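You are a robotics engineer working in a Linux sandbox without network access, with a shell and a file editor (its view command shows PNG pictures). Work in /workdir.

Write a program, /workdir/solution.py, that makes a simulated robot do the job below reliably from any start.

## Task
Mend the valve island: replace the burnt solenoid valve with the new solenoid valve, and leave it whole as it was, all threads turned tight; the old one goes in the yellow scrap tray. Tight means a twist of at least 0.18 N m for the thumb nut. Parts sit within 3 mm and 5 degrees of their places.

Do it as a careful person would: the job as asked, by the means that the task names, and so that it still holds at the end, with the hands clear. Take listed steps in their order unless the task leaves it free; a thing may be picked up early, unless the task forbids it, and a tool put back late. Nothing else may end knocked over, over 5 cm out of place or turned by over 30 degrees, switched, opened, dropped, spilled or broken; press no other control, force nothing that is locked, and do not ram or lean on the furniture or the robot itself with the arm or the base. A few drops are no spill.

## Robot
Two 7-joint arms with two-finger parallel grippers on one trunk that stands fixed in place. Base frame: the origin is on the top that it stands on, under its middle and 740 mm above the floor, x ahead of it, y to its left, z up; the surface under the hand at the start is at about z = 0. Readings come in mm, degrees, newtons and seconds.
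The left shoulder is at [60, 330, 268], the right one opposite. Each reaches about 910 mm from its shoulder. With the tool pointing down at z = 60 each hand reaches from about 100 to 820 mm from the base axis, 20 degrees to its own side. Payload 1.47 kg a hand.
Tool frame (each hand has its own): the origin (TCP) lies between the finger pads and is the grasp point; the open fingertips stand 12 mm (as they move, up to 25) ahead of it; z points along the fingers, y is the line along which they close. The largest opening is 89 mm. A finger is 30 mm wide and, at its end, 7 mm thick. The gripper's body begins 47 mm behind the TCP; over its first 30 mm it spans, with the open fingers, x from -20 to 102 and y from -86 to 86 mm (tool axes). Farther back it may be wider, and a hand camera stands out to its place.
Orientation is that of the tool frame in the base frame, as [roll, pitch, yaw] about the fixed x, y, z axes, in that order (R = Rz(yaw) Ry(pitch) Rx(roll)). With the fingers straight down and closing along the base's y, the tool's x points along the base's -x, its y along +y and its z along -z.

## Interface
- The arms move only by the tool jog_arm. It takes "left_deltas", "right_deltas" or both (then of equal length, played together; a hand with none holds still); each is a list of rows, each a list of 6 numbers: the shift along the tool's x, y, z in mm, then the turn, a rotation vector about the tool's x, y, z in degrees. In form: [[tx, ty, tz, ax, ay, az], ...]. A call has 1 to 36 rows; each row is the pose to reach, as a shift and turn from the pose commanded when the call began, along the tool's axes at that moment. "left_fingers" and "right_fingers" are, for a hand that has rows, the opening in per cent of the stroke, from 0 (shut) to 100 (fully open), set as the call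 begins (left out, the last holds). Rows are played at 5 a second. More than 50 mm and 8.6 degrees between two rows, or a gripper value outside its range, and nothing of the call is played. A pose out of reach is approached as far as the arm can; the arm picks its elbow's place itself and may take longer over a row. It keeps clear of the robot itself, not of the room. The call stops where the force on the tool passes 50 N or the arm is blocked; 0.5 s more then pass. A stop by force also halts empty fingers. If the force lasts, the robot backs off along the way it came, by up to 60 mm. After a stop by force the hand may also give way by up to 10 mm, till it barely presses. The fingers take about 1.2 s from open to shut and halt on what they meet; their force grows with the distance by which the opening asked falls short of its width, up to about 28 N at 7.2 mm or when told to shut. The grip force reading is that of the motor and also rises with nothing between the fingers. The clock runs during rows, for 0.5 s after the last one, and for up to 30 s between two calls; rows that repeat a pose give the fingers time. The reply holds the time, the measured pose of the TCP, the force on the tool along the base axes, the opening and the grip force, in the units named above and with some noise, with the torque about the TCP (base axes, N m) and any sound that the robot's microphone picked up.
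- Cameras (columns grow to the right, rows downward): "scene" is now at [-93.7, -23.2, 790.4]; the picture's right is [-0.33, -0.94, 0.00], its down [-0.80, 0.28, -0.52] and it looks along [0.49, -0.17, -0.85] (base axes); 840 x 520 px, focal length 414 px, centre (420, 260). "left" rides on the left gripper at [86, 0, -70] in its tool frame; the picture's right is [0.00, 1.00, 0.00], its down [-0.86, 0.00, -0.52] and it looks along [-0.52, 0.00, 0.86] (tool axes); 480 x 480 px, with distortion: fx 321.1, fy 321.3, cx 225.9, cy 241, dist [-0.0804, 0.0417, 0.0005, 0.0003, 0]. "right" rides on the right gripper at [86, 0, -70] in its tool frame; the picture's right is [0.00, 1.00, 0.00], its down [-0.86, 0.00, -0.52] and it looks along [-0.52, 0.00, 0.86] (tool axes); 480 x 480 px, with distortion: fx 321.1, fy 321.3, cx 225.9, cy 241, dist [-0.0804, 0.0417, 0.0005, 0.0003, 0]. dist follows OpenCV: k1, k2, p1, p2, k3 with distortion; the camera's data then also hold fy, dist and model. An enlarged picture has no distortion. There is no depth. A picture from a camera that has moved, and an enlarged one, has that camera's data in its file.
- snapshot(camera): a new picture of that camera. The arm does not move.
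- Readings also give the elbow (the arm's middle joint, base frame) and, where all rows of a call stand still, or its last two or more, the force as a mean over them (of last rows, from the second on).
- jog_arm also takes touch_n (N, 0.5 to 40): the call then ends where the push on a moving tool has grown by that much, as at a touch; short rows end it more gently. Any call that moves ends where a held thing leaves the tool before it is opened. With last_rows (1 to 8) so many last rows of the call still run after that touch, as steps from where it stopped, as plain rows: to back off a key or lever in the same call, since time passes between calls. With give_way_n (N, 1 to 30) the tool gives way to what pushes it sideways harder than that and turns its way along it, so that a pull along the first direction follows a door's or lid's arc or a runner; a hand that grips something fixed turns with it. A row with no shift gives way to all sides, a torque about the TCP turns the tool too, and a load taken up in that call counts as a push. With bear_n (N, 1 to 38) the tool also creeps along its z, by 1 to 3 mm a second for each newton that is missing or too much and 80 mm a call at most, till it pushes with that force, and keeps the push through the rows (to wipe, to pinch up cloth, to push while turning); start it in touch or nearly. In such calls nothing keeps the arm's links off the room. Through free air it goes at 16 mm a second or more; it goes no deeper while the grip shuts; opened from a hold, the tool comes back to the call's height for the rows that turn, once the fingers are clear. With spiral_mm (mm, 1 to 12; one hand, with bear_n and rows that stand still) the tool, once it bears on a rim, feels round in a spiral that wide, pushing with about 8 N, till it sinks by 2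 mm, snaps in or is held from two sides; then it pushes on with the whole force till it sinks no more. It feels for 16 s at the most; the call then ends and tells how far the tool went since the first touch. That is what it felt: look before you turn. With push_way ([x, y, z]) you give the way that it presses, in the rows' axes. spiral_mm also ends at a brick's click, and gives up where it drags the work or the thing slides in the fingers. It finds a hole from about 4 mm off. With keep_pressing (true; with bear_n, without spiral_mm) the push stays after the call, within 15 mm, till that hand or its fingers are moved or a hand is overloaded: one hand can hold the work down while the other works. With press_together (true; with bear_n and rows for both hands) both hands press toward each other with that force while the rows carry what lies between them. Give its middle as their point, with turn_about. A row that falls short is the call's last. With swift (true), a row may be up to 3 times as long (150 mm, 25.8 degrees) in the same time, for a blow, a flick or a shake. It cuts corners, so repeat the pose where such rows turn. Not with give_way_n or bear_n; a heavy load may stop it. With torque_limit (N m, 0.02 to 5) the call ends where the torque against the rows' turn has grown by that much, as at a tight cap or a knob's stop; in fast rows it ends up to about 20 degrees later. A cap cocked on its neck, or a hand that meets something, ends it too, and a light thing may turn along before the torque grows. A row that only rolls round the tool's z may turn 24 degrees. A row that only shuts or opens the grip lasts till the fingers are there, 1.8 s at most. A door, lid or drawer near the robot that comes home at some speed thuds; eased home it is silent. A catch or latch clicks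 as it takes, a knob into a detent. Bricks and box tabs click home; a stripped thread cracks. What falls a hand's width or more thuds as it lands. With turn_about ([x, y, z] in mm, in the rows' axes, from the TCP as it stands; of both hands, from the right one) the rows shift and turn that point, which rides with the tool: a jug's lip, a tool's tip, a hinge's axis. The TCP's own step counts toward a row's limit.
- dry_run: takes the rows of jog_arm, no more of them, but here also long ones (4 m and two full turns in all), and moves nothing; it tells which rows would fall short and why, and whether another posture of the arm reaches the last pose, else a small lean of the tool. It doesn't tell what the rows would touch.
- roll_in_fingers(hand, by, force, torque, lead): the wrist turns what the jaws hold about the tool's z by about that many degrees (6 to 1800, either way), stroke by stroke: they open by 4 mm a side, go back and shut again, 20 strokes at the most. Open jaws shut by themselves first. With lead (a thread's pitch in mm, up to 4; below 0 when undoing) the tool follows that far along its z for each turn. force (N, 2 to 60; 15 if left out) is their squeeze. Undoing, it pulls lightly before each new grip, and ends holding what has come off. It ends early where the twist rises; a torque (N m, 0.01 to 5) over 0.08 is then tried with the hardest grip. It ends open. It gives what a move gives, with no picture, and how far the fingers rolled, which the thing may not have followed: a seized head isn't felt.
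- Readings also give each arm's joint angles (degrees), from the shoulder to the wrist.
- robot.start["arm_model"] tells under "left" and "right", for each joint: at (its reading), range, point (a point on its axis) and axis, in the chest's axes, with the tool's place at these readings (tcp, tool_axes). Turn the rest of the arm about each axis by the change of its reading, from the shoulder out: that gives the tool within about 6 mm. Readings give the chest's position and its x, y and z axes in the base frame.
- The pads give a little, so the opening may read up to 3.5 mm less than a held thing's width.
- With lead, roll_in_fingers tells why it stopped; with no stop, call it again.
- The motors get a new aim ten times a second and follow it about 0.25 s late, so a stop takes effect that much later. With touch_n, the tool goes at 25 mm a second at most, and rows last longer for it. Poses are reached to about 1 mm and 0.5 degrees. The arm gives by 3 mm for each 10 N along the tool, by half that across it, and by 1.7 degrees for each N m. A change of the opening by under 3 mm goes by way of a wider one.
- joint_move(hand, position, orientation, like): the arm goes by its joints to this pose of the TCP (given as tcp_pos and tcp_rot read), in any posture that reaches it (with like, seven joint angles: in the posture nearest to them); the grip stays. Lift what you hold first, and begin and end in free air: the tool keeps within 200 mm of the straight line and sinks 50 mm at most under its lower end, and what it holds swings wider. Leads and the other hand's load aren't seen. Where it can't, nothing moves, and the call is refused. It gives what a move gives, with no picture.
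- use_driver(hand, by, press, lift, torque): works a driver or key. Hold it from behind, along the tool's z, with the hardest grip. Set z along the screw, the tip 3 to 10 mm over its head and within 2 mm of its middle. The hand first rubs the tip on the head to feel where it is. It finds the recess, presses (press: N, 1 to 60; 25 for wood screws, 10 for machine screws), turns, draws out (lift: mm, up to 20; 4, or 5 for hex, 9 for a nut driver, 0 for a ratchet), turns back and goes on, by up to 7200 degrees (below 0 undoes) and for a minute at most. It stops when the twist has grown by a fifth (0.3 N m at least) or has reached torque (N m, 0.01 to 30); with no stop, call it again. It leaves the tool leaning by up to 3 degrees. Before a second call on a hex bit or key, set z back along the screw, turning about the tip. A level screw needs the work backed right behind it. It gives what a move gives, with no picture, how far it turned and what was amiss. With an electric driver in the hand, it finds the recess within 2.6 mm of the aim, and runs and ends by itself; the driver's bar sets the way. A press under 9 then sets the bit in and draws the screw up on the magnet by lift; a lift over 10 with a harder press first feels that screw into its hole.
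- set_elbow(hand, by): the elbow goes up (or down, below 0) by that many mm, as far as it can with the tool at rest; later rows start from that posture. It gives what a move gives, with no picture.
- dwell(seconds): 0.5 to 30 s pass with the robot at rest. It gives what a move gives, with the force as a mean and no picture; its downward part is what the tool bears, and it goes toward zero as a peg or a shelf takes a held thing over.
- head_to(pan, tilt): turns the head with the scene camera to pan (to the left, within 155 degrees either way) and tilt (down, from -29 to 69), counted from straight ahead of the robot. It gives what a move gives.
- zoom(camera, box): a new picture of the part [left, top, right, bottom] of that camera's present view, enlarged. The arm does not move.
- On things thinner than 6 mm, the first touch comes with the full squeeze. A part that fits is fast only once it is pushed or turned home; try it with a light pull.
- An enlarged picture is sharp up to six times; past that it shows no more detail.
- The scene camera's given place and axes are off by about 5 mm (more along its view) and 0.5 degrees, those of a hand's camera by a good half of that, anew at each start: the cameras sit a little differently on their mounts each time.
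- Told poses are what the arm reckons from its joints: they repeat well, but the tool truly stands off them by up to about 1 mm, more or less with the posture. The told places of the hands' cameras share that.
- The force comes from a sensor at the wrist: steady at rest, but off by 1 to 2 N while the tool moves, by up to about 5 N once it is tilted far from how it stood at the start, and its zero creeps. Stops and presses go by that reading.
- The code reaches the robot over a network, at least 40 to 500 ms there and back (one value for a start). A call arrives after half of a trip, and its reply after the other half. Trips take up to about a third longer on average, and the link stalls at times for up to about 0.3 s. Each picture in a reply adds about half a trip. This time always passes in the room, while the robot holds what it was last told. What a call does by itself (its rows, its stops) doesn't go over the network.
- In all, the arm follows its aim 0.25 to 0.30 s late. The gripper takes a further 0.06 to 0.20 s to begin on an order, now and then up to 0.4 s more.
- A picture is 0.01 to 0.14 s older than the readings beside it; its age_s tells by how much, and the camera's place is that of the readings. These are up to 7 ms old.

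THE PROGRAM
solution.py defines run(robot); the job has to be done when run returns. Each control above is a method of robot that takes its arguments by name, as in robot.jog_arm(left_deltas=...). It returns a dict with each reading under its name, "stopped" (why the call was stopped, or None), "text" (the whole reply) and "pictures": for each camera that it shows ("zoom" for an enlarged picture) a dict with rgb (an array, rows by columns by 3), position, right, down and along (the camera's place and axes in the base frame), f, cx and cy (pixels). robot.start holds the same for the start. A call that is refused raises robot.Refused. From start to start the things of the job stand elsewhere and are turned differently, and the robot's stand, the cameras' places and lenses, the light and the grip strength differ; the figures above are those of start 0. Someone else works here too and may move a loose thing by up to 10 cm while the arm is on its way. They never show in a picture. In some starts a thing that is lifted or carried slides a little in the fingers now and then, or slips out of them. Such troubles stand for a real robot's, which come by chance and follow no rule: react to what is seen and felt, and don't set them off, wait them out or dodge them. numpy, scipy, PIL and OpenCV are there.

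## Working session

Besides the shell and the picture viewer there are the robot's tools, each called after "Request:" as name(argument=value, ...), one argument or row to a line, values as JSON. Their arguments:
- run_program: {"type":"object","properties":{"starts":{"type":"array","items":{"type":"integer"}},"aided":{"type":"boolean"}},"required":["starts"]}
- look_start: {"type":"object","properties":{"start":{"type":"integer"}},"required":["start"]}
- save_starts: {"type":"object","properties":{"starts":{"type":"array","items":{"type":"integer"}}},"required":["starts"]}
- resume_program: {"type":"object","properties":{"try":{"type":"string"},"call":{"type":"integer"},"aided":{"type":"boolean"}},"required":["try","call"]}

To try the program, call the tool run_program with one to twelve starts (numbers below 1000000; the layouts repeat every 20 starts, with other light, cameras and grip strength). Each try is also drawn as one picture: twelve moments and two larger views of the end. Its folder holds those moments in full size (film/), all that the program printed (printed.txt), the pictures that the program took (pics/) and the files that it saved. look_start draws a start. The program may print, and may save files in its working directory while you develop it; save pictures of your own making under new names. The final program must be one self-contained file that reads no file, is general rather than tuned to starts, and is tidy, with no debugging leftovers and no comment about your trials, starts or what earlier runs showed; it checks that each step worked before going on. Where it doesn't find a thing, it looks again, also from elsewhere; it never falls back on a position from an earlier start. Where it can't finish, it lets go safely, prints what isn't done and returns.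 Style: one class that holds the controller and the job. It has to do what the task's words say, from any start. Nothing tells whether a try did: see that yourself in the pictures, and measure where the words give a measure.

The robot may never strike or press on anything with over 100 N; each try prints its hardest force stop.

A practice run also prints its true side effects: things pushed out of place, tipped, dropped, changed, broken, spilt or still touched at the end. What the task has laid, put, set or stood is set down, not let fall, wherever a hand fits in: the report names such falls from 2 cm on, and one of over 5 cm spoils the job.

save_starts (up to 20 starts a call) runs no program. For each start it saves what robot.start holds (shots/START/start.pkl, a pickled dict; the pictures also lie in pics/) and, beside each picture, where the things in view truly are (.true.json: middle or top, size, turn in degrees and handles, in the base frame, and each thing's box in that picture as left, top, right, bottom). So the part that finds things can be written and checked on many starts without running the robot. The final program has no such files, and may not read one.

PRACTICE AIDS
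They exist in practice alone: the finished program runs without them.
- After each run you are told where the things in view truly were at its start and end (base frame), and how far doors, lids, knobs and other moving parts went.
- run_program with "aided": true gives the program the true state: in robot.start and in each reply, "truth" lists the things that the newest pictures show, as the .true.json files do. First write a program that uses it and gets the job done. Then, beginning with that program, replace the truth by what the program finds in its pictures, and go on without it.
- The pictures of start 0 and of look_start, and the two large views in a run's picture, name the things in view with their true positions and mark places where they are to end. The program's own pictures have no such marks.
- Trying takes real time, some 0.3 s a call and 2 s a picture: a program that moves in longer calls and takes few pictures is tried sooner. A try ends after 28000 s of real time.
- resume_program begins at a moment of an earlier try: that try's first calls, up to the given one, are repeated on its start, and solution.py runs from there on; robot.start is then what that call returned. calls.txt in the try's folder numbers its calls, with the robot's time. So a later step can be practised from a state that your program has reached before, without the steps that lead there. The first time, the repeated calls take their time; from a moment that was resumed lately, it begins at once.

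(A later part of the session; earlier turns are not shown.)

```bash
cd /workdir && cat src/a_head.py src/b_motion.py
```

```text
"""Mend the valve island: swap the burnt solenoid valve for the new one.

Lengths are in mm, angles in degrees, and poses are 4 x 4 matrices in the base frame.
The island's frame lies on the table under the middle of the clamp bar, with x from
valve A to valve E and y toward the contact bridge. A part's frame lies under its foot.
"""
import heapq
import itertools

import cv2
import numpy as np
from scipy.optimize import least_squares
from scipy.spatial.transform import Rotation

inv = np.linalg.inv
norm = np.linalg.norm


def frame(x=0.0, y=0.0, z=0.0, rx=0.0, ry=0.0, rz=0.0):
    """The pose made of a shift and a rotation vector."""
    pose = np.eye(4)
    pose[:3, :3] = cv2.Rodrigues(np.radians([rx, ry, rz], dtype=float))[0]
    pose[:3, 3] = x, y, z
    return pose


def unframe(pose):
    return np.r_[pose[:3, 3], Rotation.from_matrix(pose[:3, :3]).as_rotvec(degrees=True)]


def apply(pose, points):
    return np.asarray(points, float) @ pose[:3, :3].T + pose[:3, 3]


def raised(pose, by):
    return frame(z=by) @ pose


def backed(tool, by):
    """A tool's pose drawn upward in the plane of its fingers."""
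    way = [0, 0, 1] - tool[:3, 1] * tool[2, 1]
    return frame(*by * way / norm(way)) @ tool


def tilt(pose):
    return np.degrees(np.arccos(np.clip(pose[2, 2], -1, 1)))


def wrap(angle):
    return (angle + 180.0) % 360.0 - 180.0


def bearing(vector):
    return np.degrees(np.arctan2(vector[1], vector[0]))


def block(low, high, bevel=0.0):
    """The corners of a box with bevelled edges."""
    low, high = np.array(low, float), np.array(high, float)
    signs = np.array(list(itertools.product((-1, 1), repeat=3)))
    halves = [(high - low) / 2 - bevel * (1 - axis) for axis in np.eye(3)]
    return np.unique(np.vstack([(low + high) / 2 + signs * half for half in halves]), axis=0)


def drum(x, y, *rings):
    """The points of upright circles, each given as (radius, height)."""
    turn = np.linspace(0, 2 * np.pi, 24, endpoint=False)
    return np.vstack([np.c_[x + r * np.cos(turn), y + r * np.sin(turn), 0 * turn + z] for r, z in rings])


def moved(shape, pose):
    return [(hue, apply(pose, points), solid) for hue, points, solid in shape]


def corners(shape):
    return np.vstack([points for _, points, _ in shape])


def landed(shape, pose):
    """A shape's pose let down onto the table."""
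    return raised(pose, -apply(pose, corners(shape))[:, 2].min())


def beads(start, end, radius, count=5):
    """A row of spheres, each as (x, y, z, radius)."""
    return np.c_[np.linspace(start, end, count), np.full(count, radius)]


def lowest(pose, spheres):
    return (apply(pose, spheres[:, :3])[:, 2] - spheres[:, 3]).min()


def tip_reach(opening):
    """How far the fingertips stand ahead of the TCP."""
    return np.interp(opening, (0, 20, 40, 62, 89), (24.6, 25.2, 24.0, 20.4, 12.4))


def gripper(opening):
    """Spheres that cover a hand and its camera, in the tool's frame."""
    half, tip = opening / 2, tip_reach(opening)
    finger = np.array([(15, half, tip, 0), (15, half + 7, tip, 0), (10, half + 3, tip - 5, 5), (7, half + 6, tip - 22, 9)])
    knuckles = [(0, half + 16, tip - 42, 13), (0, half + 14, -35, 16), (0, half + 22, -62, 22)]
    side = np.vstack([finger, finger * [-1, 1, 1, 1], knuckles, (78, 22, -72, 26)])
    return np.vstack([side, side * [1, -1, 1, 1], beads((0, 0, -105), (0, 0, -250), 52, 4)])


# A shape is a list of convex marks, its body first: (what sets it off from its surround, its points, is it solid).
YELLOW, RED, BLUE, LIGHT, DARK, ANY = range(6)
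SLOTS = {"valve A": -64, "valve B": -32, "valve C": 0, "valve D": 32, "valve E": 64}
NUTS = ("nut at A", "nut at E")
VALVES = ("new valve", "burnt valve")
LONG = ("bridge", "bar")


def valve_shape(body_hue, coil_hue):
    return [(body_hue, block((-10, -28, 9.5), (10, 28, 33), 1.5), True),
            (coil_hue, block((-10, 6, 33), (10, 28, 49), 1.5), True),
            (LIGHT, block((-5.6, 13, 49.2), (-2.4, 21, 49.2)), False),
            (LIGHT, block((2.4, 13, 49.2), (5.6, 21, 49.2)), False),
            (YELLOW, drum(0, -14, (4, 1), (4, 9), (3, 0)), True),
            (YELLOW, drum(0, 14, (3, 1), (3, 9), (2, 0)), True)]


NUT = [(YELLOW, drum(0, 0, (11.6, 4), (12.6, 5), (12.6, 14), (11.6, 15)), True),
       (DARK, drum(0, 0, (3.2, 15)), False),
       (ANY, drum(0, 0, (7, 0), (7, 4)), True),
       (DARK, drum(0, 0, (3.2, 0)), False)]
SHAPES = {
    "bridge": [(ANY, block((-96, -10, 10), (96, 10, 28), 2), True),
               (YELLOW, drum(-88, 0, (3, 1), (3, 10), (2, 0)), True),
               (YELLOW, drum(88, 0, (2, 1), (2, 10), (1.2, 0)), True)]
              + [(YELLOW, drum(x + 7, 0, (2, 28.2)), False) for x in SLOTS.values()]
              + [(LIGHT, block((x - 10, -6, 28), (x + 2, 6, 28)), False) for x in SLOTS.values()],
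    "bar": [(ANY, block((-124, -8, 0), (124, 8, 6), 0.6), True),
            (RED, block((-25, -6, 6), (25, 6, 22), 2.5), True)]
           + [(DARK, drum(x, 0, (3.5, 5.5)), False) for x in (-112, 112)],
    NUTS[0]: NUT,
    NUTS[1]: NUT,
    "new valve": valve_shape(BLUE, DARK),
    "burnt valve": valve_shape(RED, ANY),
    "tray": [(YELLOW, np.vstack([drum(x, y, (10, 30), (4, 0)) for x in (-58.5, 58.5) for y in (-68.5, 68.5)]), True)],
    "leaflet": [(LIGHT, block((-210, 0, 0), (210, 2, 310)), True)],
}
HOMES = {"bridge": frame(0, 29, 64), "bar": frame(0, 0, 58), NUTS[0]: frame(-112, 0, 64), NUTS[1]: frame(112, 0, 64),
         **{name: frame(x, 12, 25) for name, x in SLOTS.items()}}
SHAPES["island"] = (moved(SHAPES["bridge"], HOMES["bridge"]) + moved(SHAPES["bar"][1:2], HOMES["bar"])
                    + moved(NUT[:2], HOMES[NUTS[0]]) + moved(NUT[:2], HOMES[NUTS[1]]))
SHAPES["valve row"] = [mark for name in SLOTS for mark in moved(valve_shape(ANY, ANY)[:4], HOMES[name])]

# The boxes that a thing fills, each as its lowest and its highest corner.
SOLIDS = {name: np.array([(points.min(0), points.max(0)) for _, points, solid in shape if solid])
          for name, shape in SHAPES.items()}
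SOLIDS.update(dict.fromkeys(SLOTS, SOLIDS["new valve"]))
SOLIDS["tray"] = np.array([((-69, -79, 0), (69, 79, 4)), ((-69, -79, 0), (-58, 79, 30)), ((58, -79, 0), (69, 79, 30)),
                           ((-69, -79, 0), (69, -68, 30)), ((-69, 68, 0), (69, 79, 30))])
SOLIDS["manifold"] = np.array([((-130, -26, 0), (130, 54, 34)), ((-150, -16, 0), (150, 44, 4)), ((-69, 54, 0), (69, 112, 26)),
                               ((-95, 20, 34), (-81, 38, 74)), ((-116, -4, 34), (-108, 4, 78)),
                               ((81, 20, 34), (95, 38, 74)), ((108, -4, 34), (116, 4, 78))])
LEVELS = (0, 34, 60, 74)    # the heights on which a fallen part may come to rest

# For each part: the TCP's height over its foot in the grip, its width between the fingers,
# and how far over its seat it first meets the island.
GRIPS = {"bridge": (38.5, 20, 10), "bar": (34.5, 12, 20),
         **dict.fromkeys(NUTS, (28, 25, 14)), **dict.fromkeys(VALVES, (39.5, 56, 9))}

# The ways in which each part can lie on the table, upright first.
FACES = [frame(rx=rx, ry=ry) for rx, ry in ((0, 0), (90, 0), (-90, 0), (180, 0), (0, 90), (0, -90))]
RESTS = {name: [landed(SHAPES[name], face) for face in faces]
         for names, faces in ((LONG, FACES[:4]), (NUTS, FACES + [frame(rx=42)]), (VALVES, FACES + [frame(rx=155)]))
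         for name in names}


def extent(name):
    """Points over the box that a part fills."""
    low, high = SOLIDS[name][:, 0].min(0), SOLIDS[name][:, 1].max(0)
    return np.vstack([np.linspace((low[0], y, z), (high[0], y, z), 21)
                      for y in np.linspace(low[1], high[1], 3) for z in (low[2], high[2])])


def least_turned(name, pose, last):
    """The bar is alike from both ends and a nut is round: their x is taken to be as it last was, or level."""
    if name == "bar" and pose[:3, 0] @ last[:3, 0] < 0:
        return pose @ frame(rz=180)
    if name in NUTS:
        way = np.cross(pose[:3, 2], (0, 0, 1)) if abs(pose[2, 2]) < 0.9 else last[:3, 0]
        return pose @ frame(rz=bearing(way @ pose[:3, :3]))
    return pose


def lookalikes(name, pose):
    """The poses in which the bridge's row of lamps looks much as it does in this one."""
    steps = ((-32, 0), (32, 0), (-18, 180), (14, 180), (46, 180)) if name == "bridge" else ()
    return [pose @ frame(x, rz=turn) for x, turn in steps]


HANDS = ("left", "right")
OTHER = {"left": "right", "right": "left"}
DOWN = frame(rx=180)    # the tool pointing down, with its camera toward x
PADS = frame(z=18)      # the middle of a grip in the tool's frame
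WRIST_TURN = 140        # how far the last joint is turned either way
HOVER = 55              # how far over a grip the hand stands to look
TRAY_FLOOR = 4
TURNING_HEIGHT = 33     # of the TCP over a nut's seat while it turns the nut
PITCH = 1.0             # of the nuts' thread
THREAD = 5.7            # how far a nut rises before it is off its thread
TIGHT, FIRM = 0.25, 0.45    # the twists (N m) that a nut has to withstand, and that it is given at most
DOUBT = 5               # how far a hand's camera may sit from its told place
LIKELY = 0.45           # the share of a thing's outline that a picture has to show


class ValveIslandMender:
    """The controller and the job.

    A step that cannot be done raises RuntimeError. A part that gets away, and has to be looked for
    and taken anew, raises InterruptedError.
    """

    def __init__(self, robot):
        self.robot = robot
        self.reading = dict(robot.start)
        self.aim = {hand: self.tool(hand) for hand in HANDS}        # the commanded poses
        self.lenses, self.mount = {}, {}        # each camera's whole view, and its pose on what carries it
        for camera, picture in robot.start["pictures"].items():
            self.note_camera(camera, picture)
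        self.hand = self.worker = HANDS[0]      # the hand now in use, and the one that works on the island
        self.island = np.eye(4)
        self.lies = {}                          # the pose of each thing that is not in the hand
        self.homes = {}                         # the pose of each part in its seat
        self.held, self.width = None, 0.0
        self.grip = self.seems = np.eye(4)      # the held part's pose in the tool's frame, and how a picture showed it
        self.cells, self.bare = None, None      # a grid over the table, and where it was seen to be empty


    # ------------------------------------------------------------------ moving

    def call(self, control, **arguments):
        reply = getattr(self.robot, control)(**arguments)
        self.reading.update(reply)
        return reply

    def read(self, name, hand=None):
        return np.array(self.reading[f"{hand or self.hand}_{name}"], float)

    def tool(self, hand=None):
        """The measured pose of a hand."""
        pose = frame(*self.read("tcp_pos", hand))
        pose[:3, :3] = Rotation.from_euler("xyz", self.read("tcp_rot", hand), degrees=True).as_matrix()
        return pose

    def rows(self, poses):
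        return {self.hand + "_deltas": [unframe(inv(self.aim[self.hand]) @ pose).tolist() for pose in poses]}

    def play(self, poses, opening=None, **options):
        """Take the tool through these poses, with the fingers at an opening. Tells whether it got to the last."""
        if opening is not None:
            options[self.hand + "_fingers"] = float(np.clip((opening + 0.6) / 0.9, 0, 100)) if opening else 0
        for first in range(0, len(poses), 36):
            part = poses[first:first + 36]
            reply = self.call("jog_arm", **self.rows(part), **options)
            short = reply["stopped"] or "out of reach" in reply["text"]
            self.aim[self.hand] = self.tool() if short or "bear_n" in options else part[-1]
            self.check_held()
            if short:
                return False
        return True

    def line(self, goal, step=40.0):
        start = self.aim[self.hand]
        way = unframe(inv(start) @ goal)
        count = int(max(norm(way[:3]) / step, norm(way[3:]) / 8)) + 1
        return [start @ frame(*way * share) for share in np.arange(1, count + 1) / count]

    def move(self, goal, step=40.0, opening=None):
        """Go straight to a pose through free air. Tells whether the arm reaches it."""
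        there = self.play(self.line(goal, step) + [goal], opening)
        if self.reading["stopped"]:
            raise InterruptedError("The hand met something on its way.")
        return there

    def feel(self, by, force, step=2.0):
        """Go up or down until the push has grown by a force. Tells whether it has."""
        start = self.aim[self.hand]
        goal = backed(start, by)
        if self.play(self.line(goal, step) + [goal], touch_n=force):
            return False
        self.aim[self.hand] = backed(start, (self.tool() - start)[:3, 3] @ (goal - start)[:3, 3] / by)
        return True

    def weigh(self, pose):
        """Go to a pose close by, and tell the upward force on the tool at rest there."""
        self.play(self.line(pose, 2.0) + [pose] * 3)
        return self.read("ft_force")[2]

    def fingers(self, opening):
        self.play([self.aim[self.hand]], opening)

    def check_held(self):
        stop = str(self.reading.get("stopped"))
        if self.held and ("left the tool" in stop or self.read("opening") < max(self.width - 5, self.width / 2)):
            name, self.held = self.held, None
            self.lies[name] = landed(SHAPES[name], self.tool() @ self.grip)
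            raise InterruptedError(f"The {name} slipped out of the fingers.")

    def ways(self, start, angles, goal):
        """The clear ways from a pose and its posture to a goal, lowest first: straight up, by the joints, straight down.

        Each is given as the poses before and after the move by the joints, and the posture after it.
        """
        final = self.posture(self.hand, goal)
        for height in (0, 70, 95, 115, 135, 160, 200, 260, 340, 450) if final is not None else ():
            first, last = (raised(pose, max(0.0, height - pose[2, 3])) for pose in (start, goal))
            ends = self.posture(self.hand, first, angles), self.posture(self.hand, last)
            if (ends[0] is not None and ends[1] is not None
                    and all(self.clearance_in_passing(turn) > (12 if self.held else 6) for turn in np.linspace(*ends, 16))
                    and all(self.clearance_from_robot(self.hand, turn) > 0
                            for turn in np.linspace(ends, (angles, final), 6, endpoint=False).reshape(-1, 7))):
                yield first, last, ends[1]

    def reach(self, goal, detours=(0.5, 0, 1)):
        """Go to a pose by a clear way, if need be with a detour high in front of the arm. Tells whether there is one."""
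        start = self.aim[self.hand]
        for first, last, angles in self.ways(start, self.read("joint angles"), goal):
            if (first[2, 3] <= self.aim[self.hand][2, 3] or self.move(first)) and self.swing(last, angles):
                return last[2, 3] <= goal[2, 3] or self.move(goal)
        for share in detours:
            azimuth = self.azimuth(start) + share * wrap(self.azimuth(goal) - self.azimuth(start))
            hub = frame(*self.base(), rz=azimuth) @ frame(310, 0, 220) @ DOWN
            if self.room(hub) > 12 and any(self.ways(hub, self.posture(self.hand, hub), goal)) and self.reach(hub, ()):
                return self.reach(goal, ())
        return False

    def travel(self, goal):
        if not self.reach(goal):
            raise RuntimeError("there is no clear way for the arm")

    def swing(self, goal, angles):
        """Go to a pose by the joints. Tells whether the robot takes that order."""
        turn = Rotation.from_matrix(goal[:3, :3]).as_euler("xyz", degrees=True)
        try:
            reply = self.call("joint_move", hand=self.hand, position=goal[:3, 3].tolist(),
                              orientation=turn.tolist(), like=angles.tolist())
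        except self.robot.Refused:
            return False
        self.aim[self.hand] = self.tool() if reply["stopped"] else goal
        self.check_held()
        if reply["stopped"]:
            raise InterruptedError("The hand met something on its way.")
        return True

    def park(self, hand):
        """Draw a hand up high toward the place where it began, out of the way and out of the head's view."""
        self.hand = hand
        way = (self.robot.start[hand + "_tcp_pos"] - self.base()) * [1, 1, 0]
        goal = frame(*self.base() + 280 * way / norm(way) + [0, 0, 590])
        if self.lies:
            self.travel(goal @ frame(rz=bearing(way)) @ DOWN)
        else:
            goal[:3, :3] = self.aim[hand][:3, :3]
            self.move(goal, 48)

    # ------------------------------------------------------------------ the arms and the room around them

    def base(self, hand=None):
        return np.array(self.robot.start["arm_model"][hand or self.hand]["point"][0]) * [1, 1, 0]

    def azimuth(self, pose, hand=None):
        return bearing(pose[:3, 3] - self.base(hand))

    def links(self, hand, angles):
        """The tool's pose, and each joint's place and axis, at these joint angles."""
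        arm = self.robot.start["arm_model"][hand]
        pose = frame(*self.robot.start["chest position"])
        places, axes = [], []
        for place, axis, turn in zip(np.array(arm["point"]), np.array(arm["axis"]), angles - arm["at"]):
            places.append(apply(pose, place))
            axes.append(pose[:3, :3] @ axis)
            spin = frame(0, 0, 0, *axis * turn)
            spin[:3, 3] = place - spin[:3, :3] @ place
            pose = pose @ spin
        tool = frame(*arm["tcp"])
        tool[:3, :3] = np.transpose(arm["tool_axes"])
        return pose @ tool, np.array(places), np.array(axes)

    def posture(self, hand, goal, near=None):
        """Joint angles that reach a pose, or None: those nearest to some given ones, else with the elbow on top."""
        arm = self.robot.start["arm_model"][hand]
        sense, azimuth = np.sign(arm["axis"][0][2]), self.azimuth(goal @ frame(z=-200), hand)
        angles = near
        if near is None:
            angles = np.array([sense * azimuth, -20, 0, 130, 0, 70, sense * wrap(azimuth - bearing(goal[:3, 0]))])
        for _ in range(40):
            tool, places, axes = self.links(hand, angles)
            error = np.r_[(goal - tool)[:3, 3] / 200, np.radians(unframe(goal @ inv(tool))[3:])]
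            if norm(error) < 2e-3:
                low, high = np.transpose(arm["range"])
                turned = near is None and abs(angles[6]) > WRIST_TURN + 4
                return None if turned or np.any(angles < low + 2) or np.any(angles > high - 2) else angles
            slopes = np.vstack([np.cross(axes, tool[:3, 3] - places).T / 200, axes.T])
            slopes[:, 2] *= near is not None
            step = slopes.T @ np.linalg.solve(slopes @ slopes.T + 1e-4 * np.eye(6), error)
            angles = angles + np.degrees(step) * min(1.0, 0.3 / np.abs(step).max())
        return None

    def bulk(self, hand, angles, spheres):
        """Spheres that cover an arm: its column, its links, and these ones that ride on the tool."""
        tool, places, axes = self.links(hand, angles)
        shoulder, elbow, wrist = places[1], places[3], places[4]
        column = np.vstack([beads(self.base(hand), shoulder, 55), beads(shoulder, shoulder - 80 * axes[1], 55, 2)])
        links = np.vstack([beads(shoulder - 40 * axes[1], elbow, 62), beads(elbow, wrist, 55, 7)])
        return column, links, np.c_[apply(tool, spheres[:, :3]), spheres[:, 3]]

    def gaps(self, points, name):
        """How far each point is from a thing."""
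        local = apply(inv(self.lies[name]), points)[..., None, :]
        return norm(local - np.clip(local, SOLIDS[name][:, 0], SOLIDS[name][:, 1]), axis=-1).min(-1)

    def clearance_from_robot(self, hand, angles, spheres=gripper(89)):
        """How near an arm with these spheres on its tool comes to the other arm, the head's stand or its own column."""
        other = OTHER[hand]
        column, links, riders = self.bulk(hand, angles, spheres)
        robot = np.vstack([*self.bulk(other, self.read("joint angles", other), gripper(self.read("opening", other))),
                           beads((0, 0, 25), (0, 0, 115), 47, 3),
                           beads((0, 0, 120), self.mount["scene"][:3, 3], 22, 20)])
        return min((norm(mine[:, None, :3] - theirs[:, :3], axis=2) - mine[:, 3:] - theirs[:, 3]).min()
                   for mine, theirs in ((np.vstack([links, riders]), robot), (riders, column)))

    def clearance(self, hand, angles, spheres, without=None):
        """How near such an arm comes to the things, all but one, or to the rest of the robot."""
        arm = np.vstack(self.bulk(hand, angles, spheres)[1:])
        gaps = [(self.gaps(arm[:, :3], name) - arm[:, 3]).min() for name in self.lies if name != without]
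        return min(gaps + [self.clearance_from_robot(hand, angles, spheres)])

    def clearance_in_passing(self, angles):
        """The clearance of the arm in use with what it holds, also from the table."""
        spheres = gripper(self.read("opening"))
        if self.held:
            spheres = np.vstack([spheres, np.pad(apply(self.grip, extent(self.held)), ((0, 0), (0, 1)))])
        return min(self.clearance(self.hand, angles, spheres), lowest(self.links(self.hand, angles)[0], spheres))

    def room(self, pose):
        """The clearance of the arm in use with the tool passing a pose; far below zero if it cannot get there."""
        angles = self.posture(self.hand, pose)
        return -999.0 if angles is None else self.clearance_in_passing(angles)

    def room_to_grip(self, hand, pose, opening, name):
        """The clearance of an arm that has its open fingers round a part."""
        angles = self.posture(hand, pose)
        return -999.0 if angles is None else self.clearance(hand, angles, gripper(opening), name)
```

```bash
cd /workdir && cat src/c_vision.py
```

```text
    # ------------------------------------------------------------------ seeing

    @staticmethod
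    def lens(picture):
        return {"f": picture["f"], "centre": np.array([picture["cx"], picture["cy"]]),
                "size": np.array(picture["rgb"].shape[1::-1])}

    def carrier(self, camera):
        return self.tool(camera) if camera in HANDS else np.eye(4)

    def note_camera(self, camera, picture):
        pose = frame(*picture["position"])
        axes = np.transpose([picture["right"], picture["down"], picture["along"]])
        pose[:3, :3] = Rotation.from_matrix(axes).as_matrix()
        self.lenses[camera], self.mount[camera] = self.lens(picture), inv(self.carrier(camera)) @ pose

    def make_view(self, picture, camera):
        """A picture with its camera's pose, its colour channels and the fingers in it."""
        rgb = cv2.GaussianBlur(picture["rgb"].astype(np.float32), (0, 0), 1.0)
        tint = rgb / (rgb.mean(2, keepdims=True) + 1)
        greyish = np.ptp(tint, axis=2) < 0.45
        if greyish.mean() > 0.1:
            rgb /= np.maximum(np.median(tint[greyish], axis=0), 0.5)
        r, g, b = rgb.transpose(2, 0, 1)
        top = rgb.max(2) + 20
        light = np.log(rgb.mean(2) + 15)
        light = (light - np.median(light)) / 0.5
        channels = np.dstack([(np.minimum(r, g) - b) / top / 0.3, (r - np.maximum(g, b)) / top / 0.4,
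                              (b - np.maximum(r, (r + g) / 2)) / top / 0.3, light])
        channels[..., :3] = np.maximum(channels[..., :3], 0)
        view = {**self.lens(picture), "camera": self.carrier(camera) @ self.mount[camera],
                "channels": channels.astype(np.float32), "hiding": []}
        if camera in HANDS:
            half = self.read("opening", camera) / 2
            tip = tip_reach(2 * half)
            fingers = [((-16, half, tip - 44), (16, half + 8, tip + 1)), ((-11, half, -60), (11, half + 15, tip - 9)),
                       ((-12, half, -60), (12, half + 50, tip - 38))]
            view["hiding"] = [(self.tool(camera) @ side, np.array(box, float))
                              for side in (np.eye(4), frame(rz=180)) for box in fingers]
        return view

    @staticmethod
    def project(view, points):
        """The pixels of points that are given in the camera's frame."""
        return view["centre"] + view["f"] * points[..., :2] / np.maximum(points[..., 2:], 1.0)

    @staticmethod
    def cast(view, pixels, height):
        """Where the rays through these pixels come down to a height."""
        flat = (np.asarray(pixels, float) - view["centre"]) / view["f"]
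        rays = np.concatenate([flat, np.ones_like(flat[..., :1])], -1) @ view["camera"][:3, :3].T
        eye = view["camera"][:3, 3]
        return eye + rays * (height - eye[2]) / np.minimum(rays[..., 2:], -1e-3)

    @staticmethod
    def sample(view, pixels):
        """The channels at these pixels."""
        flat = pixels.reshape(-1, 2).astype(np.float32)
        count = len(flat)
        flat = np.resize(flat, (count // 512 + 1, 512, 2))
        values = cv2.remap(view["channels"], flat, None, cv2.INTER_LINEAR, borderMode=cv2.BORDER_REPLICATE)
        return values.reshape(-1, 4)[:count].reshape(*pixels.shape[:-1], 4)

    @staticmethod
    def in_picture(view, pixels, margin=3):
        return np.all((pixels > margin) & (pixels < view["size"] - 1 - margin), axis=-1)

    @staticmethod
    def behind(points, eye, box):
        """Which of the points a box hides from the eye, all in the box's frame."""
        way = eye - points
        way[np.abs(way) < 1e-9] = 1e-9
        ends = (box[:, None] - points) / way
        return np.maximum(ends.min(0).max(1), 0) < np.minimum(ends.max(0).min(1), 1)

    def outline(self, view, shape, pose):
        """Visible points on the outlines of a shape's marks, with their outward normals and hues."""
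        to_camera = inv(view["camera"]) @ pose
        found = []
        for index, (hue, points, _) in enumerate(shape):
            seen = apply(to_camera, points)
            if seen[:, 2].min() < 15:
                continue
            pixels = self.project(view, seen)
            hull = cv2.convexHull(pixels.astype(np.float32), returnPoints=False)[:, 0]
            sides = pixels[np.roll(hull, -1)] - pixels[hull]
            lengths = np.maximum(norm(sides, axis=1), 1e-6)
            count = int(np.clip(lengths.sum() / 8, 12, 64))
            dues = np.minimum(lengths, lengths.sum() / 8)
            along = (np.arange(count) + 0.5) * dues.sum() / count
            side = np.searchsorted(np.cumsum(dues), along)
            share = ((along - np.cumsum(dues)[side]) / dues[side] + 1)[:, None]
            places = points[hull[side]] * (1 - share) + points[np.roll(hull, -1)[side]] * share
            normals = sides[side][:, ::-1] * [1, -1] / lengths[side, None]
            found.append(np.c_[places, normals, np.full(count, hue), np.full(count, index)])
        found = np.vstack(found + [np.zeros((0, 7))])
        places = found[:, :3]
        keep = self.in_picture(view, self.project(view, apply(to_camera, places)))
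        for index, (_, points, solid) in enumerate(shape):
            if solid:
                box = np.array([points.min(0) + 0.6, points.max(0) - 0.6])
                keep &= (found[:, 6] == index) | ~self.behind(places, inv(to_camera)[:3, 3], box)
        for place, box in view["hiding"]:
            keep &= ~self.behind(apply(inv(place) @ pose, places), apply(inv(place), view["camera"][:3, 3]), box)
        return places[keep], found[keep, 3:5], found[keep, 5].astype(int)

    def edges(self, view, shape, pose, reach):
        """For each outline point the best edge within reach (mm) of it, and how clear that edge is."""
        places, normals, hues = self.outline(view, shape, pose)
        seen = apply(inv(view["camera"]) @ pose, places)
        pixels = self.project(view, seen)
        scale = view["f"] / seen[:, 2]
        steps = np.linspace(-1, 1, 41)
        offsets = steps * np.maximum(reach * scale, 2.0)[:, None]
        gap = np.maximum(2.0, 0.15 * reach * scale)[:, None]
        inner, outer = (self.sample(view, pixels[:, None] + normals[:, None] * (offsets + sign * gap)[..., None])
                        for sign in (-1, 1))
        drop = inner - outer
        drop = np.dstack([drop, -drop[..., LIGHT], norm(drop * [0.7, 0.7, 0.7, 1.5], axis=2)])
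        drop = drop[np.arange(len(hues)), :, hues]
        strength = np.tanh(np.maximum(drop, 0) / 0.8) * np.exp(-0.7 * steps ** 2)
        peak = strength.argmax(1)
        near = np.abs(offsets - np.take_along_axis(offsets, peak[:, None], 1)) <= 1.5 * gap
        weights = near * np.maximum(drop - 0.6 * np.take_along_axis(drop, peak[:, None], 1), 0) + 1e-9
        offset = (weights * offsets).sum(1) / weights.sum(1)
        return {"places": places, "normals": normals, "hues": hues, "scale": scale, "miss": offset / scale,
                "pixels": pixels + normals * offset[:, None],
                "clear": np.clip(np.take_along_axis(drop, peak[:, None], 1)[:, 0] / 0.3, 0, 1)}

    def fit(self, views, shape, model, spread, reaches):
        """Fit model(x, view) -> (pose of the shape, pose of the camera) to the edges in the views.

        spread is how far each of x is expected to lie from zero. Returns x and the share
        of the outline that the pictures bear out.
        """
        spread = np.array(spread, float)
        x = np.zeros(len(spread))

        def measure(reach):
            poses = [model(x, view) for view in views]
            return [self.edges({**view, "camera": camera}, shape, pose, reach)
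                    for view, (pose, camera) in zip(views, poses)]

        def misfit(x, found, soft):
            rows = []
            for view, edge in zip(views, found):
                pose, camera = model(x, view)
                gap = self.project(view, apply(inv(camera) @ pose, edge["places"])) - edge["pixels"]
                gap = (gap * edge["normals"]).sum(1) / edge["scale"] / soft
                rows.append(edge["clear"] * np.sign(gap) * np.sqrt(np.log1p(gap ** 2)))
            return np.concatenate(rows + [x / spread])

        for reach in reaches:
            x = least_squares(misfit, x, args=(measure(reach), reach / 4), x_scale=spread, max_nfev=12).x
        found = measure(1.5 * reaches[-1])
        borne = np.concatenate([edge["clear"] * (np.abs(edge["miss"]) < 0.8 * reaches[-1]) for edge in found])
        return x, borne.sum() / (len(borne) + 10)

    def fit_pose(self, views, shape, guess, axes, spread, reaches):
        """Refine a pose by shifts along and turns about the given axes; one with no spread is left out."""
        free = np.flatnonzero(spread)

        def model(x, view):
            return axes @ frame(*x @ np.eye(6)[free]) @ inv(axes) @ guess, view["camera"]

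        x, score = self.fit(views, shape, model, np.array(spread)[free], reaches)
        return model(x, views[0])[0], score

    def fit_flat(self, views, shape, guesses, reaches, doubt=0):
        """Refine poses of a shape that may only have been pushed and turned on its support. The best comes first.

        doubt is by how much it may seem higher or lower, to a camera whose true place is not known.
        """
        fits = [self.fit_pose(views, shape, guess, frame(*guess[:3, 3]), (10, 10, doubt, 0, 0, 10), reaches)
                for guess in guesses]
        return sorted(fits, key=lambda fit: -fit[1])

    @staticmethod
    def levelled(view, pose, height):
        """A pose shifted to a height along the camera's view, which is where a camera's place errs most."""
        along = view["camera"][:3, 2]
        return frame(*along * (height - pose[2, 3]) / along[2]) @ pose

    @staticmethod
    def patches(view, hue):
        """The patches of a hue, as (middle, number of pixels)."""
        _, _, stats, middles = cv2.connectedComponentsWithStats((view["channels"][..., hue] > 0.55).astype(np.uint8))
        return [(middle, count) for middle, count in zip(middles[1:], stats[1:, 4]) if count >= 6]

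    def guesses(self, view, shape, rest, around, radius, count):
        """The likeliest poses of a resting shape: one of its coloured marks is laid on a patch of that hue.

        It is turned about that mark till the other marks show their hues, and a plain body its long sides.
        """
        shape = moved(shape, rest)
        foot = corners(shape)[:, 2].min()
        marks = [(hue, points) for hue, points, _ in shape if hue != ANY and points[:, 2].mean() > foot + 4.5]
        probes = []
        for hue, points in marks:
            middle = points.mean(0)
            spokes = (points - middle)[::max(1, len(points) // 12)]
            outside = spokes * [1, 1, 0] * (1 + 7 / np.maximum(norm(spokes[:, :2], axis=1, keepdims=True), 1))
            weight = np.sqrt(np.ptp(points, axis=0).max()) * (1.0 if hue <= BLUE else 0.3)
            probes.append((hue, middle + np.array([0.4 * spokes, 0.8 * spokes, outside]), weight))
        if shape[0][0] == ANY:
            low, high = shape[0][1].min(0), shape[0][1].max(0)
            rails = [np.linspace((low[0], y, high[2]), (high[0], y, high[2]), 12)
                     for y in (low[1] + 4, high[1] - 4, low[1] - 5, high[1] + 5)]
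            probes.append((ANY, np.array(rails), 3.0))
        anchors = [(hue, points.mean(0), np.prod(np.sort(np.ptp(points, axis=0))[1:]))
                   for hue, points in marks if hue <= BLUE]
        turns = np.arange(0, 360, 1.5)
        spins = Rotation.from_euler("z", turns[:, None], degrees=True).as_matrix()
        ranked = []
        for hue, middle, size in anchors:
            for pixel, pixel_count in self.patches(view, hue) if size > max(size for *_, size in anchors) / 3 else []:
                place = self.cast(view, pixel, middle[2])
                area = pixel_count * (apply(inv(view["camera"]), place)[2] / view["f"]) ** 2
                if not 0.15 < area / size < 3 or norm((place - around)[:2]) > radius + norm(middle[:2]):
                    continue
                origins = place - spins @ middle
                score = np.zeros(len(turns))
                for kind, spots, weight in probes:
                    spots = origins[:, None, None] + np.einsum("tij,knj->tkni", spins, spots)
                    pixels = self.project(view, apply(inv(view["camera"]), spots))
                    value = np.where(self.in_picture(view, pixels)[..., None], self.sample(view, pixels), 0.2)
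                    if kind == ANY:
                        score += weight * np.tanh(norm(np.median(value[:, :2] - value[:, 2:], axis=2), axis=2) / 0.6).mean(1)
                    else:
                        value = np.clip(value[..., min(kind, LIGHT)] * (-1 if kind == DARK else 1), 0, 1)
                        score += weight * value.mean(2) @ [0.5, 0.5, -0.7]
                score[norm((origins - around)[:, :2], axis=1) > radius] = -1
                for _ in range(4):
                    best = score.argmax()
                    if score[best] > 0:
                        ranked.append((score[best], frame(*origins[best], rz=turns[best]) @ rest))
                    score[np.abs(wrap(turns - turns[best])) < 25] = -1
        kept = []
        for _, pose in sorted(ranked, key=lambda entry: -entry[0]):
            if len(kept) < count and all(norm(unframe(inv(other) @ pose)) > 6 for other in kept):
                kept.append(pose)
        return kept
```

```bash
cd /workdir && cat src/d_find.py
```

```text
    def look(self, name=None, pose=None, margin=12.0, camera=None):
        """A new view from the hand in use or from the head: enlarged round a thing, if one is named."""
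        camera = camera or self.hand
        lens = self.lenses[camera]
        box = np.r_[0, 0, lens["size"]]
        if name:
            seen = apply(inv(self.carrier(camera) @ self.mount[camera]) @ pose, corners(SHAPES[name]))
            pixels = np.clip(self.project(lens, seen), 0, lens["size"])
            half = np.ptp(pixels, axis=0).max() / 2 + margin * lens["f"] / max(seen[:, 2].mean(), 50)
            half = np.clip(half, 45, lens["size"].min() / 2)
            middle = np.clip((pixels.min(0) + pixels.max(0)) / 2, half, lens["size"] - half)
            box = np.r_[middle - half, middle + half]
        reply = self.call("zoom", camera=camera, box=[int(edge) for edge in box])
        view = self.make_view(reply["pictures"]["zoom"], camera)
        if self.held and name != self.held:
            view["hiding"] += [(self.tool() @ self.grip, box + [[-1], [1]]) for box in SOLIDS[self.held]]
        if "manifold" in self.lies:
            view["hiding"].append((self.island, SOLIDS["manifold"][0] + [[1], [-1]]))
        return view

    # ------------------------------------------------------------------ finding

    def seated(self, name, pose):
        """Whether a part that lies so is in its seat, or on the way into it."""
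        if name not in self.homes:
            return False
        offset = inv(self.homes[name]) @ pose
        return norm(offset[:2, 3]) < 4 and -3 < offset[2, 3] < GRIPS[name][2] - 2 and tilt(offset) < 10

    def plausible(self, name, pose):
        """Whether a thing can lie so: in its seat, or where no other one is, and on the table or on something level."""
        points = apply(pose, corners(SHAPES[name]))
        others = [other for other in self.lies if other != name]
        borne = name == "island" or points[:, 2].min() < 6 or any(
            self.gaps(points, other).min() < 20 for other in others if other != "leaflet")
        middle = points.mean(0)
        core = middle if name in LONG else (points + middle) / 2
        free = all(self.gaps(core if other in SLOTS else middle, other).min() > 2 for other in others)
        return self.seated(name, pose) or borne and free

    def unexplained(self, name, view):
        """A view with the colours wiped out wherever it shows another thing than this one."""
        mask = np.zeros(view["size"][::-1], np.uint8)
        for other in self.lies.keys() - {name}:
            for low, high in SOLIDS[other]:
                seen = apply(inv(view["camera"]) @ self.lies[other], block(low - 3, high + 3))
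                if seen[:, 2].min() > 15:
                    cv2.fillConvexPoly(mask, cv2.convexHull(self.project(view, seen).astype(np.int32)), 1)
        return {**view, "channels": view["channels"] * np.float32([[1, 1, 1, 1], [0, 0, 0, 1]])[mask]}

    def conjectures(self, name, view, rests, around, radius, count):
        return [guess for rest in rests for guess in self.guesses(view, SHAPES[name], rest, around, radius, count)
                if self.plausible(name, guess)]

    @staticmethod
    def propped(name, pose):
        """By how much a part's corners stand off the nearest way of lying flat on the table."""
        return min(np.abs(apply(pose - rest, corners(SHAPES[name]))[:, 2]).max() for rest in RESTS[name])

    def identify(self, name, views, rests, guess, finest):
        """The pose of a thing near a guess that the views bear out best, and how well. Lying flat is the likelier."""
        shape = SHAPES[name]
        reaches = (25, 20, 12, 6, 4) if name == "tray" else (10, 5, 2.5, finest)

        def freed(pose):
            return self.fit_pose(views, shape, pose, pose @ frame(*corners(shape).mean(0)), (8,) * 6, (10,) + reaches)

        guesses = [pose for view in views[:2]
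                   for pose in self.conjectures(name, view, rests, guess[:3, 3], 60, 2 if rests[1:] else 4)]
        if rests[1:] and name in self.homes and norm((guess - self.homes[name])[:2, 3]) < 60:
            guesses += [raised(self.homes[name], by) for by in range(0, GRIPS[name][2] + 1, 5)]
        fits = self.fit_flat(views, shape, [guess] + guesses, reaches)
        if rests[1:]:
            askew = [freed(pose) for pose, _ in fits[:5]]
            askew += [freed(pose) for pose in lookalikes(name, max(askew, key=lambda fit: fit[1])[0])]
            fits = ([(pose, score - (0.07 if self.propped(name, pose) > 3 else 0.25)) for pose, score in askew]
                    + [(pose, score) for pose, score in fits if self.propped(name, pose) < 0.1])
        return max(fits, key=lambda fit: fit[1] * self.plausible(name, fit[0]))

    def shortlist(self, name, view, rests, near, wrong):
        """The likeliest poses of a thing in a view, but the wrong ones.

        It counts for a pose if its colours belong to no other thing, if it lies on the table, and if it is near another.
        """
        ranked = []
        for bonus, shown in ((0.3, self.unexplained(name, view)), (0, view)):
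            guesses = [guess for rest in rests for guess in
                       self.conjectures(name, shown, [rest], self.island[:3, 3], 1000, 30)[:2 if rests[1:] else 8]]
            for pose, score in self.fit_flat([view], SHAPES[name], guesses, (8, 3)):
                aloft = apply(pose, corners(SHAPES[name]))[:, 2].min() > 6
                far = 0 if near is None else norm((pose - near)[:2, 3])
                ranked.append((score + bonus - 0.1 * aloft - far / 1500, pose))
        kept = list(wrong)
        for _, pose in sorted(ranked, key=lambda entry: -entry[0]):
            if self.plausible(name, pose) and all(norm((pose - other)[:3, 3]) > 35 for other in kept):
                kept.append(pose)
        return kept[len(wrong):][:6]

    def recognise(self, name, camera, rests=(np.eye(4),), near=None, wrong=()):
        """Look for a thing, and closer at each likely place but the wrong ones. Returns its pose, or None."""
        for guess in self.shortlist(name, self.look(camera=camera), rests, near, wrong):
            pose, score = self.identify(name, [self.look(name, guess, 40, camera)], rests, guess,
                                        1.8 if camera == "scene" else 1.2)
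            if score > (0.35 if name == "island" else LIKELY) and self.plausible(name, pose):
                return pose
        return None

    def stations(self, place, height, leans):
        """Poses from which the hand's camera looks down on a place, each from another side."""
        for heading in (0, 120, -120, 60, -60, 180):
            spot = frame(*place[:3, 3] * [1, 1, 0.5], rz=self.azimuth(place) + heading)
            poses = [spot @ frame(ry=-lean) @ frame(z=height) @ DOWN for lean in leans]
            yield from itertools.islice((pose for pose in poses if self.room(pose) > 15), 1)

    def examine(self, name, rests, guess):
        """Look at a part from several sides to see how it lies. Returns its pose, or None if it is not that part."""
        views = []
        for station in self.stations(guess, 210 if name in LONG else 160, (-10, 10, 35)):
            if len(views) < 3 and self.reach(station):
                views.append(self.look(name, guess, 25))
        if len(views) < 2:
            return guess
        pose, score = self.identify(name, views, rests, guess, 1.0)
        return pose if score > LIKELY else None

    def verify(self, name):
        """From over a loose part, see where it is now. Returns its pose, or None if the picture does not show it."""
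        believed = self.lies[name]
        view = self.look(name, believed, 25)
        guesses = ([believed] + lookalikes(name, believed)
                   + self.conjectures(name, view, [frame(*-believed[:2, 3]) @ believed], believed[:3, 3], 110, 3))
        doubt = 0 if self.hand == self.worker else DOUBT
        fits = [self.fit_flat([view], SHAPES[name], [guess], (12, 8, 4, 2.5, 1.5, 0.8), doubt)[0] for guess in guesses]
        pose, score = max(fits[:1] + [(pose, score - 0.1) for pose, score in fits[1:]], key=lambda fit: fit[1])
        return least_turned(name, self.levelled(view, pose, believed[2, 3]), believed) if score > LIKELY else None

    def viewpoints(self, place):
        """Bring cameras to bear on a place and then on all of the table, naming each when it is ready."""
        if place is not None:
            for station in itertools.islice(self.stations(place, 230, (10, -20, 35)), 3):
                if self.reach(station):
                    yield self.hand
        yield "scene"
        for turn in (0, -50, 50, -100, 100):
            if self.overlook(turn):
                yield self.hand
        self.park(self.hand)
        yield from self.head_round()

    def head_round(self):
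        """Turn the head from side to side, beginning where it is, naming its camera each time it is ready."""
        yield "scene"
        for pan in (0, -50, 50, 100, -100):
            self.call("head_to", pan=pan, tilt=58)
            self.note_camera("scene", self.call("snapshot", camera="scene")["pictures"]["scene"])
            yield "scene"

    def overlook(self, turn):
        """Hold the hand's camera high over the table, so far round from the island. Tells whether that is possible."""
        pose = frame(*self.base(), rz=self.azimuth(self.island) + turn) @ frame(330, 0, 310, ry=-20) @ DOWN
        return self.room(pose) > 20 and self.reach(pose)

    def search(self, name):
        """Find a thing that is not where it was thought to be, or whose place is not known yet."""
        self.use(self.worker)
        last, wrong = self.lies.get(name), []
        rests = [raised(rest, level) for level in LEVELS for rest in RESTS[name]] if name in RESTS else [np.eye(4)]
        for camera in self.viewpoints(last):
            guess = self.recognise(name, camera, rests, last, wrong)
            if guess is None:
                continue
            pose = self.examine(name, rests, guess) if name in RESTS else guess
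            if pose is not None:
                self.lies[name] = least_turned(name, pose, last)
                return
            wrong.append(guess)
        raise RuntimeError(f"the {name} is nowhere to be seen")

    def find_island(self):
        for camera in self.head_round():
            pose = self.recognise("island", camera)
            if pose is not None:
                return self.set_island(pose)
        raise RuntimeError("the valve island is nowhere to be seen")

    def set_island(self, pose):
        self.island = self.lies["manifold"] = pose
        self.homes = {name: pose @ home for name, home in HOMES.items()}
        self.lies.update(self.homes)

    def find_leaflet(self, view):
        """Find the leaflet that leans behind the island, by its light face against the table."""
        across, up = np.linspace(-200, 200, 14), np.linspace(15, 150, 5)
        rim = np.vstack([np.c_[across, 0 * across, 0 * across, 0 * across, 0 * across, -np.ones(14)]]
                        + [np.c_[0 * up + 210 * side, 0 * up, up, 0 * up + side, 0 * up, 0 * up] for side in (-1, 1)])
        pairs = np.array([rim[:, :3] - 8 * rim[:, 3:], rim[:, :3] + 8 * rim[:, 3:]])
        leans = [frame(rz=turn) @ frame(rx=-27) for turn in range(-30, 31, 3)]
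        places = np.array(list(itertools.product(range(-300, 301, 10), range(90, 301, 10), [0])))
        points = np.array([apply(lean, pairs) for lean in leans])[:, None] + places[:, None, None]
        pixels = self.project(view, apply(inv(view["camera"]) @ self.island, points))
        light = self.sample(view, pixels)[..., LIGHT]
        contrast = np.clip(light[:, :, 0] - light[:, :, 1], -0.3, 0.8).mean(2)
        turn, place = np.unravel_index(contrast.argmax(), contrast.shape)
        if contrast.max() > 0.3:
            guess = self.island @ frame(*places[place]) @ leans[turn]
            self.lies["leaflet"] = self.fit_flat([view], SHAPES["leaflet"], [guess], (12, 8))[0][0]

    def note_table(self, view):
        """Mark the cells that look like the table round the island as bare."""
        seen = apply(inv(view["camera"]), self.cells)
        pixels = self.project(view, seen)
        shown = self.in_picture(view, pixels) & (seen[..., 2] > 50)
        colour = self.sample(view, pixels)
        known = shown & (self.bare if self.bare.any() else np.abs(self.gaps(self.cells, "manifold") - 70) < 40)
        if known.sum() > 30:
            self.bare |= shown & np.all(np.abs(colour - np.median(colour[known], axis=0)) < [0.3, 0.3, 0.3, 0.6], axis=-1)

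    def inspect_island(self, turn):
        """Views of the island from several sides, all turned so far, and those in which it was found with its pose there."""
        stations = [(180, -10, 29, 200, "bridge"), (180, 0, 29, 135, "bridge"), (180, -112, 0, 150, NUTS[0]),
                    (90, 0, 20, 190, "bridge"), (-90, 0, 38, 190, "bridge"),
                    (0, 112, 0, 150, NUTS[1]), (0, 0, 29, 135, "bridge"), (0, 10, 29, 200, "bridge")]
        views, sightings = [], []
        for heading, x, y, z, name in stations:
            station = self.island @ frame(x, y, z, rz=heading + turn) @ DOWN
            if self.room(station) < 8 or not self.reach(station):
                continue
            views.append(self.look(name, self.homes[name], 16 if sightings else 30))
            if name == "bridge":
                guesses = [self.island] + self.guesses(views[-1], SHAPES["island"], np.eye(4), self.island[:3, 3], 70, 2)
                pose, score = self.fit_flat(views[-1:], SHAPES["island"], guesses, (10, 6, 3, 1.5), DOUBT)[0]
                if score > LIKELY:
                    sightings.append((views[-1], pose))
                    pose = self.levelled(views[-1], pose, 0)
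                    self.set_island(frame(*(pose - self.island)[:3, 3] / len(sightings)) @ self.island
                                    if sightings[1:] else pose)
        return views, sightings

    def calibrate(self, views, sightings):
        """Work out the island's pose and the hand camera's true place. Tells whether the views bear them out."""
        if len(sightings) < 3:
            return False
        spread, spots = np.array([3, 3, 3, 0.3, 0.3, 0.3, 10, 10, 3]), block((-60, 0, 80), (60, 30, 90))

        def model(x, view):
            return self.island @ frame(x[6], x[7], rz=x[8]), view["camera"] @ frame(*x[:6])

        def pixels(view, pose, camera):
            return self.project(view, apply(inv(camera) @ pose, spots)).ravel() * 150 / view["f"]

        def misfit(x):
            return np.concatenate([pixels(view, *model(x, view)) - pixels(view, pose, view["camera"])
                                   for view, pose in sightings] + [x / spread])

        rough = least_squares(misfit, 0 * spread, loss="soft_l1").x
        x, score = self.fit(views, SHAPES["island"], lambda x, view: model(x + rough, view), spread, (4, 2.5, 1.5, 0.8, 0.8))
        if score < 0.7:
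            return False
        self.mount[self.hand] = self.mount[self.hand] @ frame(*(x + rough)[:6])
        self.set_island(model(x + rough, views[0])[0])
        return True

    def survey(self):
        """Learn where everything is."""
        for hand in HANDS:
            self.park(hand)
        self.find_island()
        self.hand = self.worker = min(HANDS, key=lambda hand: norm(self.base(hand) - self.island[:3, 3]))
        grid = np.mgrid[-600:601:10, -380:161:10, 0:1][..., 0].transpose(1, 2, 0)
        self.cells, self.bare = apply(self.island, grid), np.zeros(grid.shape[:2], bool)
        view = self.look(camera="scene")
        self.find_leaflet(view)
        self.note_table(view)
        for name in ("new valve", "tray"):
            pose = self.recognise(name, "scene")
            if pose is not None:
                self.lies[name] = pose
        glimpsed = self.island
        if not any(self.calibrate(*self.inspect_island(turn)) for turn in (0, 20, -20)):
            raise RuntimeError("the valve island cannot be measured")
        shift = frame(*(self.island - glimpsed)[:3, 3])
        self.mount["scene"] = shift @ self.mount["scene"]
        self.cells = apply(shift, self.cells)
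        self.lies.update({name: shift @ self.lies[name] for name in ("leaflet", "new valve", "tray") if name in self.lies})
        for turn in (-45, 45):
            if self.overlook(turn):
                self.note_table(self.look())
        for name in ("new valve", "tray"):
            if name not in self.lies:
                self.search(name)

    def find_burnt_valve(self):
        """Find the one valve in the row that is not blue, and its seat."""
        self.use(self.worker)
        tops = np.array([[(x + dx, y, 58) for dx in (-5, 0, 5) for y in (-12, -4, 4, 12)] for x in SLOTS.values()])
        for heading, x in ((0, 0), (180, 0), (0, 30), (180, -30)):
            if not self.reach(self.island @ frame(x, 5, 150, rz=heading) @ DOWN):
                continue
            view = self.look("valve row", self.island)
            row = self.fit_pose([view], SHAPES["valve row"], self.island, self.island, (1, 1, 0, 0, 0, 0), (4, 2.5, 1.5, 0.8))[0]
            blue = np.median(self.sample(view, self.project(view, apply(inv(view["camera"]) @ row, tops)))[..., BLUE], axis=1)
            if np.sum(blue < 0.4 * np.median(blue)) == 1:
                slot = list(SLOTS)[blue.argmin()]
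                del self.lies[slot]
                self.lies["burnt valve"] = self.homes["burnt valve"] = self.homes["new valve"] = row @ HOMES[slot]
                return
        raise RuntimeError("no valve looks burnt")
```

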